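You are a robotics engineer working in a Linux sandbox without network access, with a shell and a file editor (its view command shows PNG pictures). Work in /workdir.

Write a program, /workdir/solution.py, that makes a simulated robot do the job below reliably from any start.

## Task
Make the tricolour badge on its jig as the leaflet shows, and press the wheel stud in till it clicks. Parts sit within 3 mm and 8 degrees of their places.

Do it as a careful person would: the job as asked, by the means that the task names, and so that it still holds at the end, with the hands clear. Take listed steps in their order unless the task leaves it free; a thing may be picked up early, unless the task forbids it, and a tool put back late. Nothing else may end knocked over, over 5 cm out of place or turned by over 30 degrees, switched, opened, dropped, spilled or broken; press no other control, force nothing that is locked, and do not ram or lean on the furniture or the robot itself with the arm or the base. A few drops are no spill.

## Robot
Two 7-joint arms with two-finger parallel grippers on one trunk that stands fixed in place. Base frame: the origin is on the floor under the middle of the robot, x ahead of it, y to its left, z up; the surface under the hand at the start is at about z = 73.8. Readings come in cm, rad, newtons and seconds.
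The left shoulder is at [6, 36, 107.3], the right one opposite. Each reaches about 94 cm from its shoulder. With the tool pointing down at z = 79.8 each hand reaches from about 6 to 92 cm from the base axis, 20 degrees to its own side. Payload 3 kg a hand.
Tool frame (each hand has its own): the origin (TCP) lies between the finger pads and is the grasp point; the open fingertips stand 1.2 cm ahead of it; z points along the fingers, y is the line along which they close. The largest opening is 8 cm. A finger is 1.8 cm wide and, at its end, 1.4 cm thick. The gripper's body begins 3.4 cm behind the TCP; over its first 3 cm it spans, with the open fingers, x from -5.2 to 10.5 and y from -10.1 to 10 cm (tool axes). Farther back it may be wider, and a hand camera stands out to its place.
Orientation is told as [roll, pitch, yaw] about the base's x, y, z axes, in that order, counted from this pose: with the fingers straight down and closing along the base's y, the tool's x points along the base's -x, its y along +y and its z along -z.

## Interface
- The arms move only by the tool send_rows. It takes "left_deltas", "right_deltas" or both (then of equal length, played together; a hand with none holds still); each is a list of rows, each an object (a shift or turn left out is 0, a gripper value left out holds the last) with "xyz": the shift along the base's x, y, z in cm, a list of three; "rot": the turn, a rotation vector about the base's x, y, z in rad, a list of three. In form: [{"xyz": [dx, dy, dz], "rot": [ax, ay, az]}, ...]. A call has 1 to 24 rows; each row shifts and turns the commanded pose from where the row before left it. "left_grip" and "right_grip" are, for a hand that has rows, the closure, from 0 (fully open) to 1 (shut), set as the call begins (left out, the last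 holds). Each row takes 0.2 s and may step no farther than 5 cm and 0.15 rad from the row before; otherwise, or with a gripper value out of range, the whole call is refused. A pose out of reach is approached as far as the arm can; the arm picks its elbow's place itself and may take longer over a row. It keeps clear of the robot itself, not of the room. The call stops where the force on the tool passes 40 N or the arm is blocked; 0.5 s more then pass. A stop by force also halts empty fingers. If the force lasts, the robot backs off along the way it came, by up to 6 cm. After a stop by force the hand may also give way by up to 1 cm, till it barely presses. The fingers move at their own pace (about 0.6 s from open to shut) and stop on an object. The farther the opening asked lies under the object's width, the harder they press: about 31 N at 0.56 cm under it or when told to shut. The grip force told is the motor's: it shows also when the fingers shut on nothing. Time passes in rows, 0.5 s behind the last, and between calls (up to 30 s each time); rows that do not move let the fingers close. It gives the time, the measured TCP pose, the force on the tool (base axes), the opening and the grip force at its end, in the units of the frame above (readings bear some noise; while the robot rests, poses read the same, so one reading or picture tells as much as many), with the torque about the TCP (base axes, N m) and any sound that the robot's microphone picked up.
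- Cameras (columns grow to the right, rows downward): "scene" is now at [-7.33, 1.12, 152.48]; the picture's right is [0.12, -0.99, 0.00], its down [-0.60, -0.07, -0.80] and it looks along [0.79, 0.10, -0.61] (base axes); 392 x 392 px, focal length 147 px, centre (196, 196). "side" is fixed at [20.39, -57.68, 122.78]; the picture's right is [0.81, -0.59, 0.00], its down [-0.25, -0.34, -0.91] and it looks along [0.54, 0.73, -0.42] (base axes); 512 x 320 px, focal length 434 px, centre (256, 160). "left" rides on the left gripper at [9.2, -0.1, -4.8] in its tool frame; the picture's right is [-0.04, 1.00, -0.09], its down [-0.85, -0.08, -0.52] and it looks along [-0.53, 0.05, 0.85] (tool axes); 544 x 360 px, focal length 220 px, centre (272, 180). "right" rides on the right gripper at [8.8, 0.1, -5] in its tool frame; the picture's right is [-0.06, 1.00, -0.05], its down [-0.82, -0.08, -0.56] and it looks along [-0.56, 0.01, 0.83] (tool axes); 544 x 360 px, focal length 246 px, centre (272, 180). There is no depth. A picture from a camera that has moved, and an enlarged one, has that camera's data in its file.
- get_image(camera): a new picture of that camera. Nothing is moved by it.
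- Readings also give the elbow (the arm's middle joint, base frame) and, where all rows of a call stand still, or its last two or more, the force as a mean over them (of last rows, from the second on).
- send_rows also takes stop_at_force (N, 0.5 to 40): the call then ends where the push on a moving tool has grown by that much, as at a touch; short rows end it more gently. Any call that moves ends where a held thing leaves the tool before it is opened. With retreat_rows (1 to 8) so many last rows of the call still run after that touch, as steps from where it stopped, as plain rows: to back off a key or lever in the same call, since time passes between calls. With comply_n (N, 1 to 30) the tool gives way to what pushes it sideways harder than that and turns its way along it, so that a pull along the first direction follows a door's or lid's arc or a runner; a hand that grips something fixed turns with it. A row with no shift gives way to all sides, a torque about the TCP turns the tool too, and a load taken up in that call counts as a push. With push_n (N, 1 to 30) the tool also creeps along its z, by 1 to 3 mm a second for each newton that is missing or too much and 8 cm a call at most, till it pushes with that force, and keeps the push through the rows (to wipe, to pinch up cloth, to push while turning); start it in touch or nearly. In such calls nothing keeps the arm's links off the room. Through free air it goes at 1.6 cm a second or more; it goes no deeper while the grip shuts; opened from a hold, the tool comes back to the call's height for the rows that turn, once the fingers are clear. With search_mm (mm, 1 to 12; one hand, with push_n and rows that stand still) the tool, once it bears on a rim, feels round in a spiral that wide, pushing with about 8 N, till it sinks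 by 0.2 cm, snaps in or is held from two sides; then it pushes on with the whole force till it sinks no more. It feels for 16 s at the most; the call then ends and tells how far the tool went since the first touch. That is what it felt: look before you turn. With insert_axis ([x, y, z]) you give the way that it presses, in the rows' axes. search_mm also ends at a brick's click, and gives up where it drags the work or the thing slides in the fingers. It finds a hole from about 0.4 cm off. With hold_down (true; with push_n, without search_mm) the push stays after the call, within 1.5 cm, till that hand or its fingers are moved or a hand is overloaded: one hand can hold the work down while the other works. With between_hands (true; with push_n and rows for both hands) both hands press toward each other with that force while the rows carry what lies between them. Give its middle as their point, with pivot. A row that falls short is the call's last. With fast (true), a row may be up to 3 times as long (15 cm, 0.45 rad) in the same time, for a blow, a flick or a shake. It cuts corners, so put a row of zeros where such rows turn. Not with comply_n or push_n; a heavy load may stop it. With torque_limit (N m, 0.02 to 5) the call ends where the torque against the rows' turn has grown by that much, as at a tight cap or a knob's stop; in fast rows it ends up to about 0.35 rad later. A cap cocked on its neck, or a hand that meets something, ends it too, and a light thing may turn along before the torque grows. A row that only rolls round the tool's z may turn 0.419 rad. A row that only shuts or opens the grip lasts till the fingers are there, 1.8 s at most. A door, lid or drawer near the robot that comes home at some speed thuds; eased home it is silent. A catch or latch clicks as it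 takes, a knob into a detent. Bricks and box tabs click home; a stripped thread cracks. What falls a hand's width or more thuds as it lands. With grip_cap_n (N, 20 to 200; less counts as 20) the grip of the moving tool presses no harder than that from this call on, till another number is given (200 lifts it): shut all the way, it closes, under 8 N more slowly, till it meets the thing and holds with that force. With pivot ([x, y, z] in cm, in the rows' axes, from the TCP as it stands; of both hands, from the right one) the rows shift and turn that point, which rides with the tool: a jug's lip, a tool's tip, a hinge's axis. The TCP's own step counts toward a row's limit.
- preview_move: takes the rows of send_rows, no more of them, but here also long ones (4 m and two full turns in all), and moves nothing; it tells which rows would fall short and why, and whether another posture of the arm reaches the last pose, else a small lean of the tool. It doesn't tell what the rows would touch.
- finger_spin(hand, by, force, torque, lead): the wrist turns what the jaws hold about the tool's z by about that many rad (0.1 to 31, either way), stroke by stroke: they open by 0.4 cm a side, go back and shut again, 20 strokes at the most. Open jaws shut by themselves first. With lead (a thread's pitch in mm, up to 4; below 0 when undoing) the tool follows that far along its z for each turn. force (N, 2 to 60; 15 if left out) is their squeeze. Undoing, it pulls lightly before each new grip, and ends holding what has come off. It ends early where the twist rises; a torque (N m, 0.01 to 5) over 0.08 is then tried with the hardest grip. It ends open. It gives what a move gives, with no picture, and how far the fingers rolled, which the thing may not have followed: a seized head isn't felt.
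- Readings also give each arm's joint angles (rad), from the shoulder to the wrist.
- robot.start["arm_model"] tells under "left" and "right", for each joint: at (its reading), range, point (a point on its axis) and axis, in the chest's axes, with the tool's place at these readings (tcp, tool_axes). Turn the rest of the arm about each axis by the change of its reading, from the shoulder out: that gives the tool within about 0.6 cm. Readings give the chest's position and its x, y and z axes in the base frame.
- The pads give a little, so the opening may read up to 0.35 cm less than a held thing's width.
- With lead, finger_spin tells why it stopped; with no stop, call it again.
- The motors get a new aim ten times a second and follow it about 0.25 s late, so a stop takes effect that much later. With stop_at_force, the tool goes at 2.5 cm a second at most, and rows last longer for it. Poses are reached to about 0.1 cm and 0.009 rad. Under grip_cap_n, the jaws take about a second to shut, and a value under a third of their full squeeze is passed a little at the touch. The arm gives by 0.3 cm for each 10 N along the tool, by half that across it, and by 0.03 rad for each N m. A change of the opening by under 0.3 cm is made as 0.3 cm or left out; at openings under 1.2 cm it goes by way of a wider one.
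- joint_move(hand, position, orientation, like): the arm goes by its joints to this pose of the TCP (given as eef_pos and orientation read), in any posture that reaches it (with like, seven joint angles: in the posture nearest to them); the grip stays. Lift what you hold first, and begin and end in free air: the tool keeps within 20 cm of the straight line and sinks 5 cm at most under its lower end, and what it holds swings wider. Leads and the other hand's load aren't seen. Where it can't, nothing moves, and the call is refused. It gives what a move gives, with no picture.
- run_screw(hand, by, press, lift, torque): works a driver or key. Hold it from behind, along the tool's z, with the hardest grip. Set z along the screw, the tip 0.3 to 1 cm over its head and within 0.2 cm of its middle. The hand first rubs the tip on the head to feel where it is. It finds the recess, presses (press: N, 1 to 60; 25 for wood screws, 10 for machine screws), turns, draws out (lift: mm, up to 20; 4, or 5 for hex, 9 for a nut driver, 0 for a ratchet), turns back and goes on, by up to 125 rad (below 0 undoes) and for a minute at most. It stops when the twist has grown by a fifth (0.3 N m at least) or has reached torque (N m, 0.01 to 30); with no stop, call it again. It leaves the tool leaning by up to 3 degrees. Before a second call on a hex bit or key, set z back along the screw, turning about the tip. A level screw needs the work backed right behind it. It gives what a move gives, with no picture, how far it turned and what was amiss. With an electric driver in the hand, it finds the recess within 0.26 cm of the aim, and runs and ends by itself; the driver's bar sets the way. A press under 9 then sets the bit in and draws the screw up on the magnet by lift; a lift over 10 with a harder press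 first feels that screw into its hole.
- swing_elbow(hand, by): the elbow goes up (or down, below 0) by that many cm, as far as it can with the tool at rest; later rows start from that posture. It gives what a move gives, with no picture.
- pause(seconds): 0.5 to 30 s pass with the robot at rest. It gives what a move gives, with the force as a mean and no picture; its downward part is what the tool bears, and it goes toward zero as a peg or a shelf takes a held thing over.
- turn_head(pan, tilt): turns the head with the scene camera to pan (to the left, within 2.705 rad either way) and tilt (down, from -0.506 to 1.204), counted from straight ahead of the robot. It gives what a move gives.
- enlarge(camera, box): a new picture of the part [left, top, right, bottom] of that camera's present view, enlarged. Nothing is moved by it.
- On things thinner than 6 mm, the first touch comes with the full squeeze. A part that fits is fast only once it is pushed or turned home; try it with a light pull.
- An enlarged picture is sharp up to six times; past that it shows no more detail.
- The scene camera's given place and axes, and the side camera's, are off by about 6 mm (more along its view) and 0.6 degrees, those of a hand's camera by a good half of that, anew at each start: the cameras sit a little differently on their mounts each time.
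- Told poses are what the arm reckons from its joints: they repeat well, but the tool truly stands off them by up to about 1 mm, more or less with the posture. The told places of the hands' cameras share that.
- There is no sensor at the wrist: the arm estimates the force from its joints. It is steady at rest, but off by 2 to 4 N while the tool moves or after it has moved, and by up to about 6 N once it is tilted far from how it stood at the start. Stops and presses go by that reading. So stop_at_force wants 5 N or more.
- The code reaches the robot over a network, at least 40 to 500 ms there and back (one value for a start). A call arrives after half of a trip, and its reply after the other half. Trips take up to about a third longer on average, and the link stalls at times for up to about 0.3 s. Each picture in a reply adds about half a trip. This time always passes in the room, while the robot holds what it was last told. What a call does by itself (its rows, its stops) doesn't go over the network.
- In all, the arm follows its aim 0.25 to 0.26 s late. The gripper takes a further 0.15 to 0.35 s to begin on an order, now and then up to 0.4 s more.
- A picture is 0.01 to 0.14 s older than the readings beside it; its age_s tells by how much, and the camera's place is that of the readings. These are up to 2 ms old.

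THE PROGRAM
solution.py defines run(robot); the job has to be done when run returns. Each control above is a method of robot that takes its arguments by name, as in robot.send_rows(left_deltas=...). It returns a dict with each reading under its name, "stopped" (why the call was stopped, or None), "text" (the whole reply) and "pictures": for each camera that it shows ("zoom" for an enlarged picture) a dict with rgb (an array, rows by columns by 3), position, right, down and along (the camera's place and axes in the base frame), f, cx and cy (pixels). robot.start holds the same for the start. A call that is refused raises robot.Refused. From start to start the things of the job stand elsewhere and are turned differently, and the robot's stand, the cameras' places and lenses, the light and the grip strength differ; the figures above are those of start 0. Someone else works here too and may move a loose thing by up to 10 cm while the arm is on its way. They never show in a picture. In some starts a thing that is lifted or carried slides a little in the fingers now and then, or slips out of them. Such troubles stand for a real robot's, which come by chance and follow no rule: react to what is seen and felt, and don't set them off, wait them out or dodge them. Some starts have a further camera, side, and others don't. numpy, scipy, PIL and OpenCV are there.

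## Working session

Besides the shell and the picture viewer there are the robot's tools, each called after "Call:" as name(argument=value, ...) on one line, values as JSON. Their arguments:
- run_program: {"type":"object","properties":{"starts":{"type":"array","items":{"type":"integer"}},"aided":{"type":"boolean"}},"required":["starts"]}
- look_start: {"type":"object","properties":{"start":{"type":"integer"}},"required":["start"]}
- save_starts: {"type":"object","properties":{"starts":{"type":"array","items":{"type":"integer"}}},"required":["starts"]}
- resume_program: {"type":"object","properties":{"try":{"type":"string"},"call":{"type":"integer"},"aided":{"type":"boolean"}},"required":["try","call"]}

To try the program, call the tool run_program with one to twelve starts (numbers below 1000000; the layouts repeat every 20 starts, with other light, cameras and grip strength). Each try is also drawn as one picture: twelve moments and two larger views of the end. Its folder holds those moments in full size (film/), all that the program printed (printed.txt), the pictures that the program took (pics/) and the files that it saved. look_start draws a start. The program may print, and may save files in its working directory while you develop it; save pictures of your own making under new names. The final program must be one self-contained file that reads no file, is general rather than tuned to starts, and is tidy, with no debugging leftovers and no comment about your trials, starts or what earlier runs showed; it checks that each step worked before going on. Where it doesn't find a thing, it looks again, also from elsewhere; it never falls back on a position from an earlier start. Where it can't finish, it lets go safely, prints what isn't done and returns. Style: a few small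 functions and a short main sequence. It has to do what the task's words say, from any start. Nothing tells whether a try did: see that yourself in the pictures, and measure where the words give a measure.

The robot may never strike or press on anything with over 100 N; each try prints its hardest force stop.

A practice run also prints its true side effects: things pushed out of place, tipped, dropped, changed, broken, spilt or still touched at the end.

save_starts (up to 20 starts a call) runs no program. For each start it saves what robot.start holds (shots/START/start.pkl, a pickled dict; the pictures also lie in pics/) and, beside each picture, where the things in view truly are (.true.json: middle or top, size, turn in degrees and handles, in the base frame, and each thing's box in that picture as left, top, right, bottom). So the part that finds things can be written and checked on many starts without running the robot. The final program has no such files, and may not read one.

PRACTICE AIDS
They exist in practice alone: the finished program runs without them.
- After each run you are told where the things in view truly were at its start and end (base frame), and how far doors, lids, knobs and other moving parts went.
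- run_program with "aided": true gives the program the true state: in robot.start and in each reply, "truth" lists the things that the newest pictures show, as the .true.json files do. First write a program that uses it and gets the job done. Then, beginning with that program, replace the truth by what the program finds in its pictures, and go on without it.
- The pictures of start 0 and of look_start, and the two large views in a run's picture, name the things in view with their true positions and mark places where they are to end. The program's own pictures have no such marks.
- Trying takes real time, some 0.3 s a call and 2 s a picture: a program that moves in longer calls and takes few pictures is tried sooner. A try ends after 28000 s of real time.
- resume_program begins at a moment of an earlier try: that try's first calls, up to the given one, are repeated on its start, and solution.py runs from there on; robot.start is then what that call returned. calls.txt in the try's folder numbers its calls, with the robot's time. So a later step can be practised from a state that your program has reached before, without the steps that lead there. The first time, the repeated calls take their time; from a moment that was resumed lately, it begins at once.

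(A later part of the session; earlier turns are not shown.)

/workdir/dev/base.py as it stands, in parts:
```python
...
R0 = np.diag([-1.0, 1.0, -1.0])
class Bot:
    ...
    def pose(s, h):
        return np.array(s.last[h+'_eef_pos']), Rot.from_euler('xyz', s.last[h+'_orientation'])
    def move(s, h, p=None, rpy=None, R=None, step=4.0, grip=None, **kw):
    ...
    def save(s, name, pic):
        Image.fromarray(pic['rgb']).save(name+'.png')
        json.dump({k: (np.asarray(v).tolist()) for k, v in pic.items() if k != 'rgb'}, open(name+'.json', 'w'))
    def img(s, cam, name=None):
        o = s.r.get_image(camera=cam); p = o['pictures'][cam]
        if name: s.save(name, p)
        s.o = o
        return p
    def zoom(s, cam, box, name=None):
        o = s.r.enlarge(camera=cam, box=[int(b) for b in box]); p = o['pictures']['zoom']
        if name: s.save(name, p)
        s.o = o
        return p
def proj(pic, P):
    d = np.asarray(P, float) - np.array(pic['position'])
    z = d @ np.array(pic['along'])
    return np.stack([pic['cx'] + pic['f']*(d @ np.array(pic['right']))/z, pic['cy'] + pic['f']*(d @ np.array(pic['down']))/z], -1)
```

View /workdir/runs/002_start2/film.png

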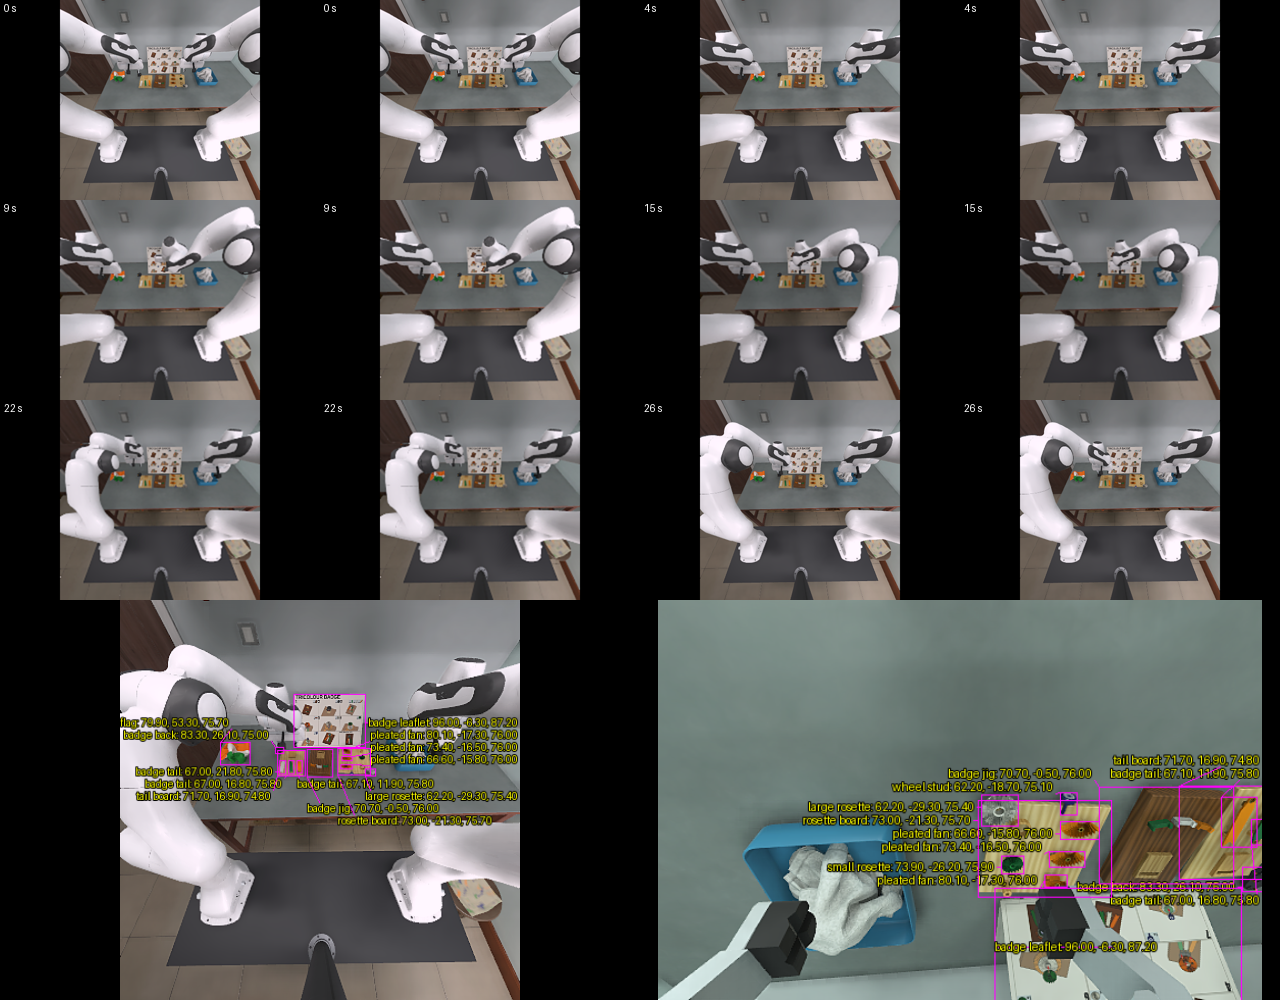

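```bash
cd /workdir; cat > dev/mont.py <<'EOF'
import sys
from PIL import Image
# usage: mont.py out cols scale rot files...
out, cols, sc, rot = sys.argv[1], int(sys.argv[2]), float(sys.argv[3]), int(sys.argv[4])
ims = [Image.open(f).convert('RGB') for f in sys.argv[5:]]
ims = [i.rotate(rot).resize((int(i.width*sc), int(i.height*sc)), Image.LANCZOS) for i in ims]
w = max(i.width for i in ims); h = max(i.height for i in ims)
M = Image.new('RGB', (w*cols, h*((len(ims)+cols-1)//cols)))
for k, i in enumerate(ims): M.paste(i, (k % cols*w, k//cols*h))
M.save(out)
EOF
cd runs/002_start2; python3 ../../dev/mont.py /tmp/a.png 1 2.5 0 leaf_scene.png; python3 ../../dev/mont.py /tmp/b.png 3 1 180 leaf_21.png leaf_11.png leaf_01.png leaf_20.png leaf_10.png leaf_00.png leaf_r.png leaf_all.png;  python3 ../../dev/mont.py /tmp/c.png 2 1.7 180 badge_jig_z.png rosette_board_z.png tail_board_z.png badge_back_z.png
```

```text
(no output)
```

View /tmp/a.png

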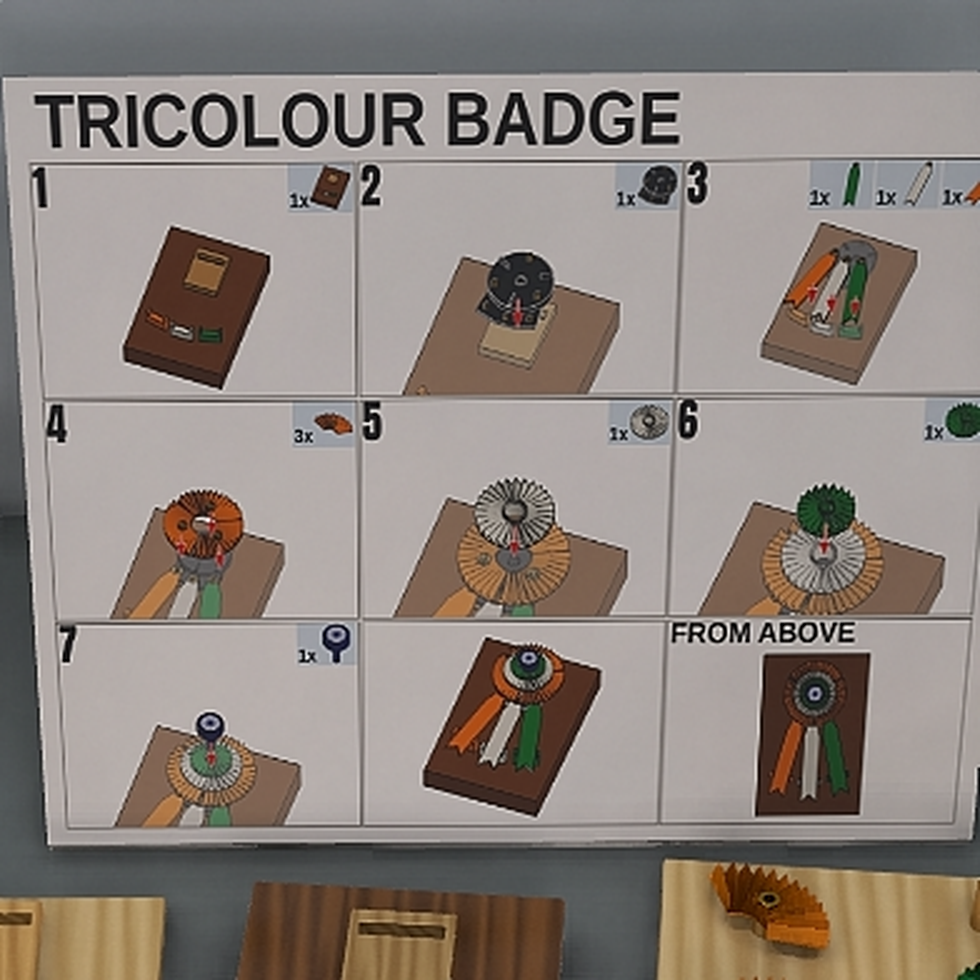

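View /tmp/b.png

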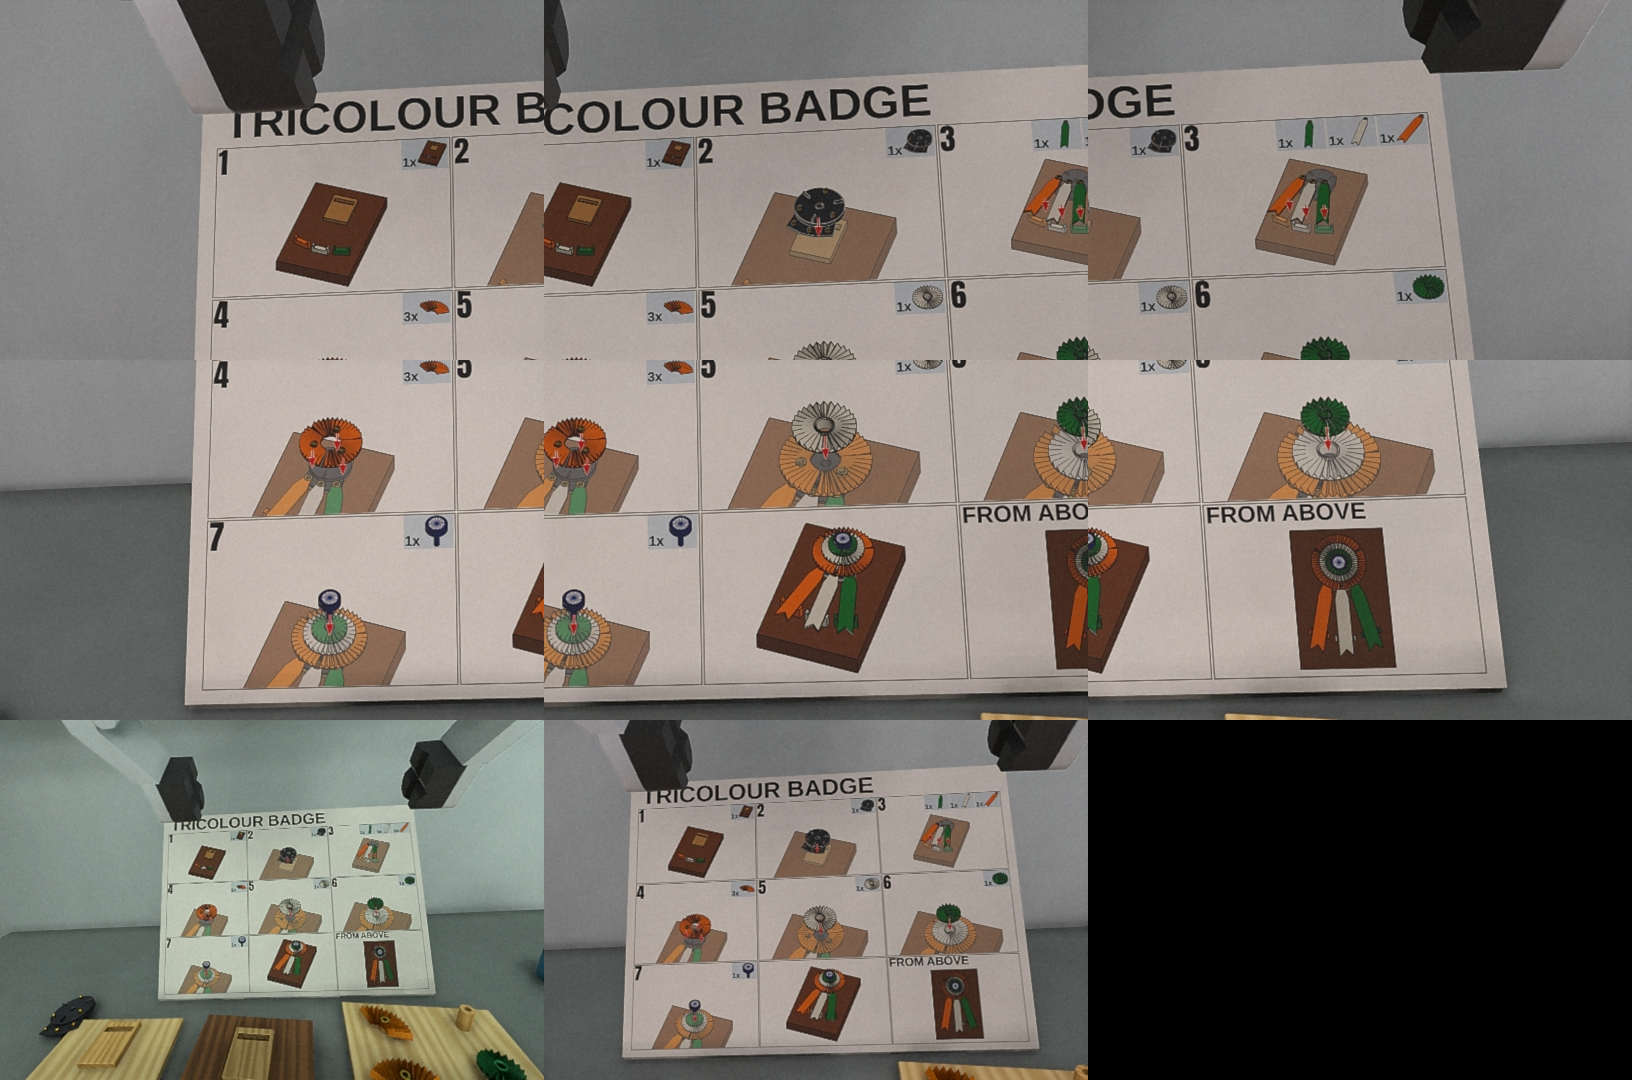

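View /tmp/c.png

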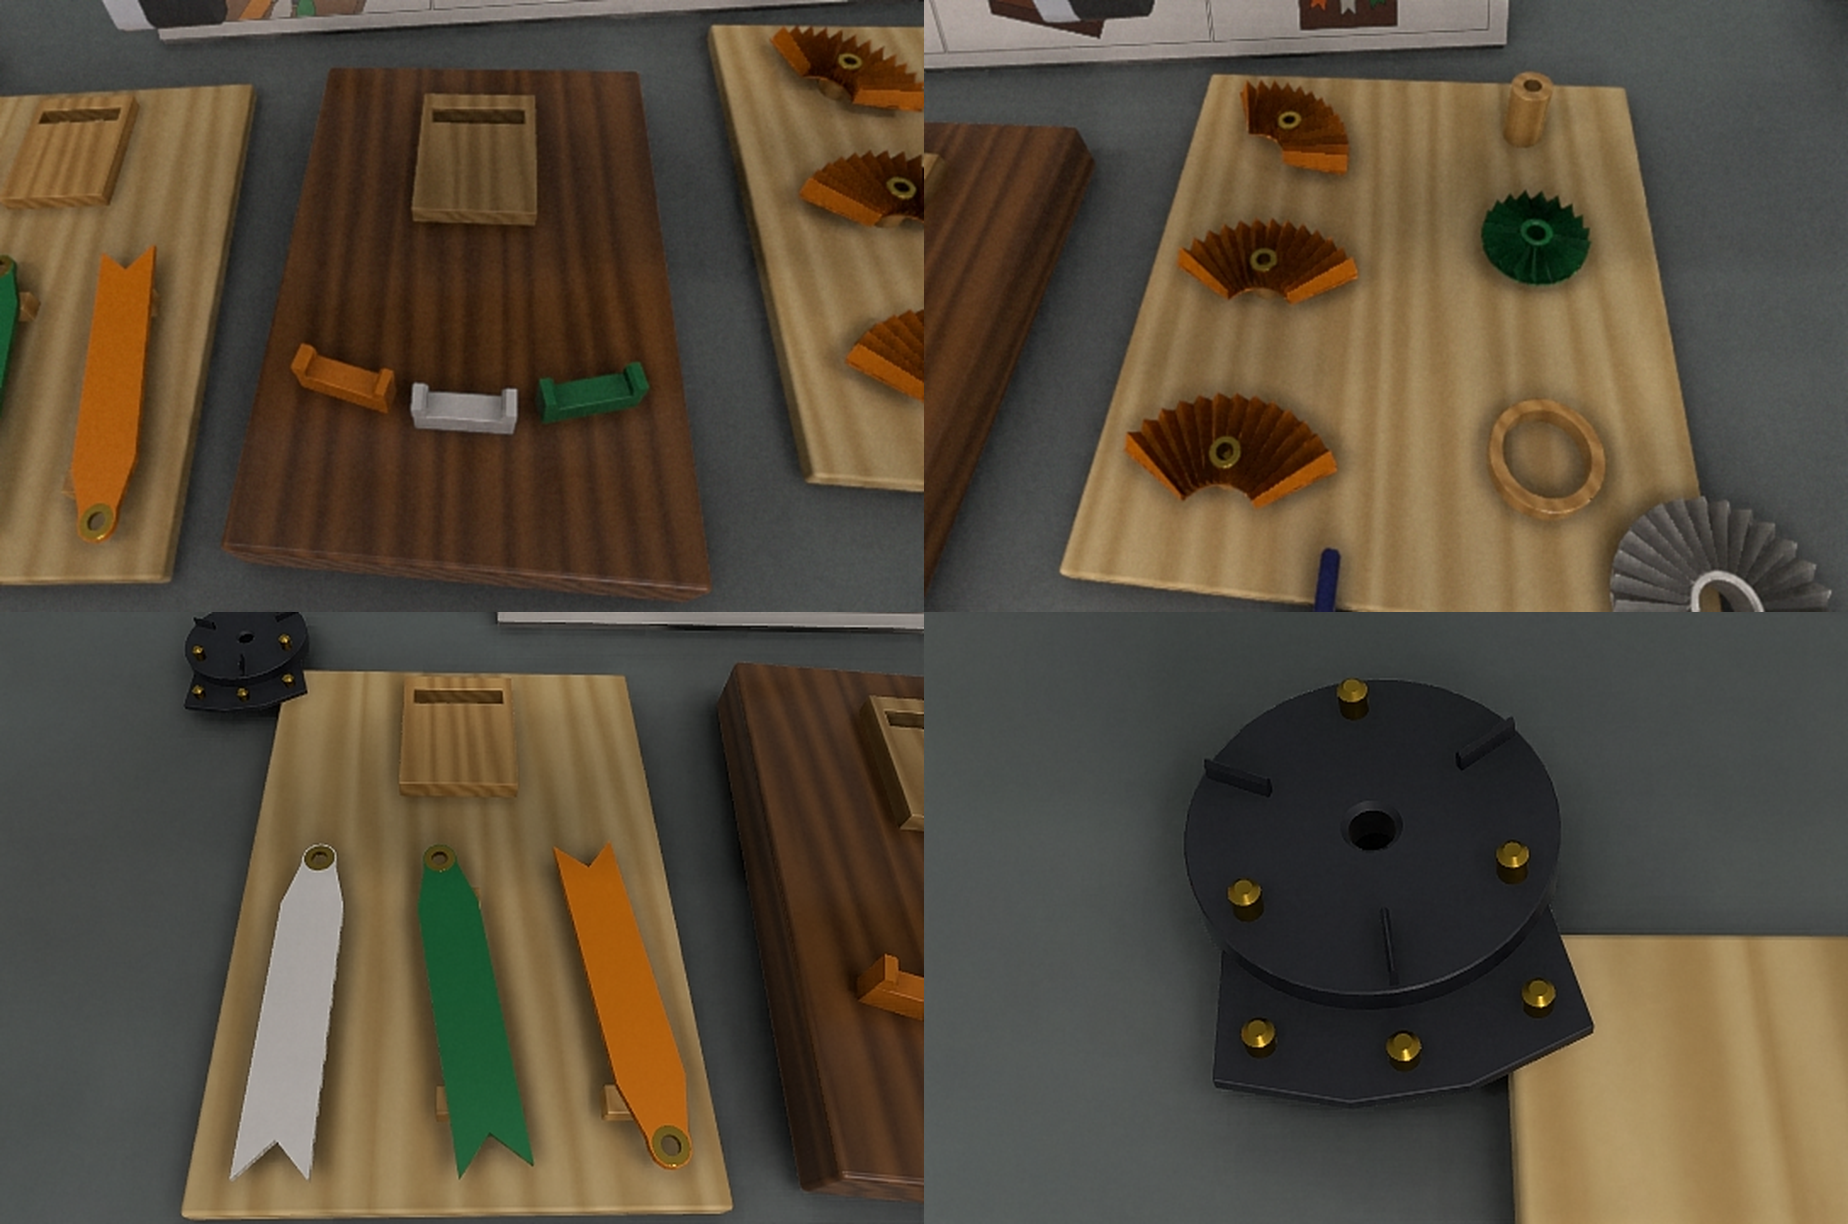

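```bash
cd /workdir; cat >> dev/base.py <<'EOF'
def cam_in_tool(b, h):
    st = b.r.start; pic = st['pictures'][h]
    R = Rot.from_euler('xyz', st[h+'_orientation']).as_matrix() @ R0
    return R.T @ (np.array(pic['position']) - st[h+'_eef_pos']), R.T @ np.array([pic['right'], pic['down'], pic['along']]).T
def look_at(b, h, P, dist, rpy, name, span, off=(0,0)):
    t, C = cam_in_tool(b, h)
    r = Rot.from_euler('xyz', rpy); R = r.as_matrix() @ R0
    d = R @ C @ np.array([off[0], off[1], 1.0]); d /= np.linalg.norm(d)
    tcp = np.array(P) - d*dist - R @ t
    b.move(h, tcp, R=r)
    return zoom_at(b, h, P, name, span)
def zoom_at(b, h, P, name, span):
    t, C = cam_in_tool(b, h)
    p, r = b.pose(h); R = r.as_matrix() @ R0
    pic = dict(b.r.start['pictures'][h]); pic['position'] = p + R @ t; pic['right'], pic['down'], pic['along'] = (R @ C).T
    u = proj(pic, P); z = (np.array(P) - pic['position']) @ pic['along']
    hh = min(179, max(30, span/2/z*pic['f'])); w = hh*544/360
    u[0] = np.clip(u[0], w, 544-w); u[1] = np.clip(u[1], hh, 360-hh)
    return b.zoom(h, [u[0]-w, u[1]-hh, u[0]+w, u[1]+hh], name)
EOF
cat > dev/e2.py <<'EOF'
def run(robot):
    b = Bot(robot)
    b.move('left', [45, 38, 105])
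    b.move('right', [72, -6, 101], [0, -0.5, 0])
    p = b.img('right', 'leaf_r')
    up = np.array([np.sin(.55), 0, np.cos(.55)])
    for i in range(3):
        for j in range(3):
            zoom_at(b, 'right', np.array([94.5, -6.3, 86.2]) + up*(1-j)*9 + [0, (1-i)*13.3, 0], f'leaf_{j}{i}', 9.5)
    items = dict(fan=([66.6, -15.8, 76.0], 5.5), large=([62.2, -29.3, 75.4], 6.5), small=([73.9, -26.2, 75.9], 5), stud=([62.2, -18.7, 75.1], 4.5), block=([76, -1, 77], 7), rest=([66.3, -0.2, 77.5], 7), holder=([80.3,-27,76.5], 4.5))
    for k, (rpy, dist, off) in enumerate([([0, 0.3, 0], 16, -0.3), ([0, -0.2, 0], 18, -0.0), ([0, -0.9, 0.3], 22, -0.2), ([0, -0.6, 1.3], 22, -0.1)]):
        for n, (P, span) in items.items():
            look_at(b, 'right', P, dist, rpy, f'{n}_{k}', span, (0, off))
            print(n, k, b.pose('right')[0])
    b.move('right', [45, -38, 105], [0, 0, 0])
    items = dict(back=([83.3, 26.1, 75.0], 7.5), tail=([67, 16.8, 75.8], 12), eye=([71.5, 17.5, 75.8], 4))
    for k, (rpy, dist, off) in enumerate([([0, 0.1, 0], 16, -0.3), ([0, -0.9, 0.0], 22, -0.2), ([0, -0.9, -1.3], 22, -0.2)]):
        for n, (P, span) in items.items():
            look_at(b, 'left', P, dist, rpy, f'{n}_{k}', span, (0, off))
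            print(n, k, b.pose('left')[0])
    b.move('left', [50, 25, 105], [0, 0, 0])
    b.move('right', [50, -5, 100], [0, 0, 0], grip=0.7)
    look_at(b, 'left', [50, -5, 100], 22, [0, -1.0, -1.57], 'fing_0', 7)
    b.img('left', 'fing_0w')
    b.move('right', [50, -5, 100], [0, 0, 1.57], grip=0.7)
    zoom_at(b, 'left', [50, -5, 100], 'fing_1', 7)
    print(b.last['text'])
    b.img('left', 'fing_1w')
    b.move('right', [50, -5, 100], [0, -1.2, 1.57], grip=0.7)
    zoom_at(b, 'left', [50, -5, 100], 'fing_2', 7)
    b.img('left', 'fing_2w')
    b.img('right', 'fing_own')
EOF
cat dev/base.py dev/e2.py > solution.py
```

```text
(no output)
```

Call:
run_program(starts=[2], aided=true)

```text
start 2: the program ran to its end; ended at 114 s after 99 calls; force stops 0; side effects: none; picture: runs/003_start2/film.png
truly, at the start (base frame, cm): badge back middle [83.3, 26.1, 75.0], turned -84.0 degrees; badge tail middle [67.1, 11.9, 75.8], turned 97.0 degrees; badge tail middle [67.0, 21.8, 75.8], turned -92.0 degrees; badge tail middle [67.0, 16.8, 75.8], turned -81.0 degrees; pleated fan middle [66.6, -15.8, 76.0], turned -96.0 degrees; pleated fan middle [73.4, -16.5, 76.0], turned -96.0 degrees; pleated fan middle [80.1, -17.3, 76.0], turned -136.0 degrees; large rosette middle [62.2, -29.3, 75.4], turned -127.0 degrees; small rosette middle [73.9, -26.2, 75.9], turned -96.0 degrees; wheel stud middle [62.2, -18.7, 75.1], turned -147.0 degrees; rosette board middle [73.0, -21.3, 75.7], turned -96.0 degrees; tail board middle [71.7, 16.9, 74.8], turned -91.0 degrees; badge jig middle [70.7, -0.5, 76.0], turned -96.0 degrees; white t-shirt middle [78.2, -55.9, 77.8], its own corners (two of the hem, then the upper outer ends) [[78.1, -49.7,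 74.4], [78.6, -56.0, 74.4], [68.9, -60.0, 74.4], [85.9, -50.9, 74.4]], the middle of its top edge [78.0, -65.0, 74.6], 19% lying open; laundry tray middle [77.6, -55.8, 76.6], turned -89.0 degrees; badge leaflet middle [96.0, -6.3, 87.2], turned -90.0 degrees
truly, at the end (base frame, cm): badge back middle [83.3, 26.1, 75.0], turned -84.0 degrees; badge tail middle [67.1, 11.9, 75.8], turned 97.0 degrees; badge tail middle [67.0, 21.8, 75.8], turned -92.0 degrees; badge tail middle [67.0, 16.8, 75.8], turned -81.0 degrees; pleated fan middle [66.6, -15.8, 76.0], turned -96.0 degrees; pleated fan middle [73.4, -16.5, 76.0], turned -96.0 degrees; pleated fan middle [80.1, -17.3, 76.0], turned -136.0 degrees; large rosette middle [62.2, -29.3, 75.4], turned -127.0 degrees; small rosette middle [73.9, -26.2, 75.9], turned -96.0 degrees; wheel stud middle [62.2, -18.7, 75.1], turned -147.0 degrees; badge jig middle [70.7, -0.5, 76.0], turned -96.0 degrees; rosette board middle [73.0, -21.3, 75.7], turned -96.0 degrees; tail board middle [71.7, 16.9, 74.8], turned -91.0 degrees
fan 0 [ 73.5  -17.17  84.59]
large 0 [ 69.06 -30.61  83.93]
small 0 [ 79.74 -27.91  84.22]
stud 0 [ 69.05 -20.14  83.65]
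block 0 [ 76.14 -11.    84.64]
rest 0 [73.98 -4.7  85.55]
holder 0 [74.71 -6.56 85.54]
fan 1 [ 63.43 -17.09  85.28]
large 1 [ 59.04 -30.55  84.68]
small 1 [ 70.77 -27.48  85.29]
stud 1 [ 59.05 -20.05  84.34]
block 1 [72.81 -2.23 86.33]
rest 1 [63.2  -1.46 86.84]
holder 1 [ 77.06 -28.33  85.75]
fan 2 [ 55.95 -20.73  85.74]
large 2 [ 51.5  -34.26  84.94]
small 2 [ 63.22 -31.14  85.52]
stud 2 [ 51.44 -23.68  84.69]
block 2 [65.44 -5.98 86.66]
rest 2 [55.47 -5.24 87.12]
holder 2 [ 69.71 -31.91  86.16]
fan 3 [ 65.42 -25.34  86.84]
large 3 [ 61.25 -38.69  86.24]
small 3 [ 72.83 -35.57  86.65]
stud 3 [ 61.1  -28.14  85.8 ]
block 3 [ 74.98 -10.43  87.79]
rest 3 [65.29 -9.71 88.28]
holder 3 [ 79.28 -36.36  87.38]
back 0 [84.39 27.33 87.02]
tail 0 [72.37 16.78 85.82]
eye 0 [77.06 17.5  86.04]
back 1 [71.47 26.4  85.31]
tail 1 [62.46 21.3  85.83]
eye 1 [62.48 21.22 85.84]
back 2 [80.38 37.47 85.35]
tail 2 [64.05 28.28 86.15]
eye 2 [68.62 28.94 86.16]
time: 109.7
left_eef_pos: [50.3, 8.18, 104.87]
left_orientation: [-0.003, -1.0, -1.571]
left_ft_force: [1.1, -0.2, 1.2]
left_ft_torque: [0.32, -0.33, 0.01]
left_finger_gap: 7.99
left_grasp_force: 0.0
left_joint angles: [2.096, 0.401, -1.866, 2.393, 1.531, 1.314, -2.169]
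left_elbow: [7.81, 23.3, 137.29]
right_eef_pos: [50.05, -4.98, 100.09]
right_orientation: [0.0, -0.002, 1.578]
right_ft_force: [-0.2, 0.1, -0.4]
right_ft_torque: [-0.15, 0.13, -0.01]
right_finger_gap: 2.35
right_grasp_force: 0.1
right_joint angles: [2.0, 0.38, -1.452, 2.173, 0.464, 0.972, -1.293]
right_elbow: [8.21, -21.07, 136.31]
right joints allow a turn about the tool's z of: [3.84, -2.618]
chest position: [0.0, 0.01, 107.29]
chest axes: [[1.0, 0.0, 0.0001], [0.0, 1.0, -0.0001], [-0.0001, 0.0001, 1.0]]
head pan, tilt: [-0.012, 0.953]
```

```bash
cd /workdir/runs/003_start2; M="python3 ../../dev/mont.py"; $M /tmp/a.png 3 1.15 180 leaf_[012][012].png; $M /tmp/b.png 4 0.9 180 fan_?.png large_?.png small_?.png stud_?.png;  $M /tmp/c.png 4 0.9 180 block_?.png rest_?.png holder_?.png;  $M /tmp/d.png 3 1.15 180 back_?.png tail_?.png eye_?.png; $M /tmp/e.png 3 1.1 180 fing_?.png fing_?w.png fing_own.png
```

```text
(no output)
```

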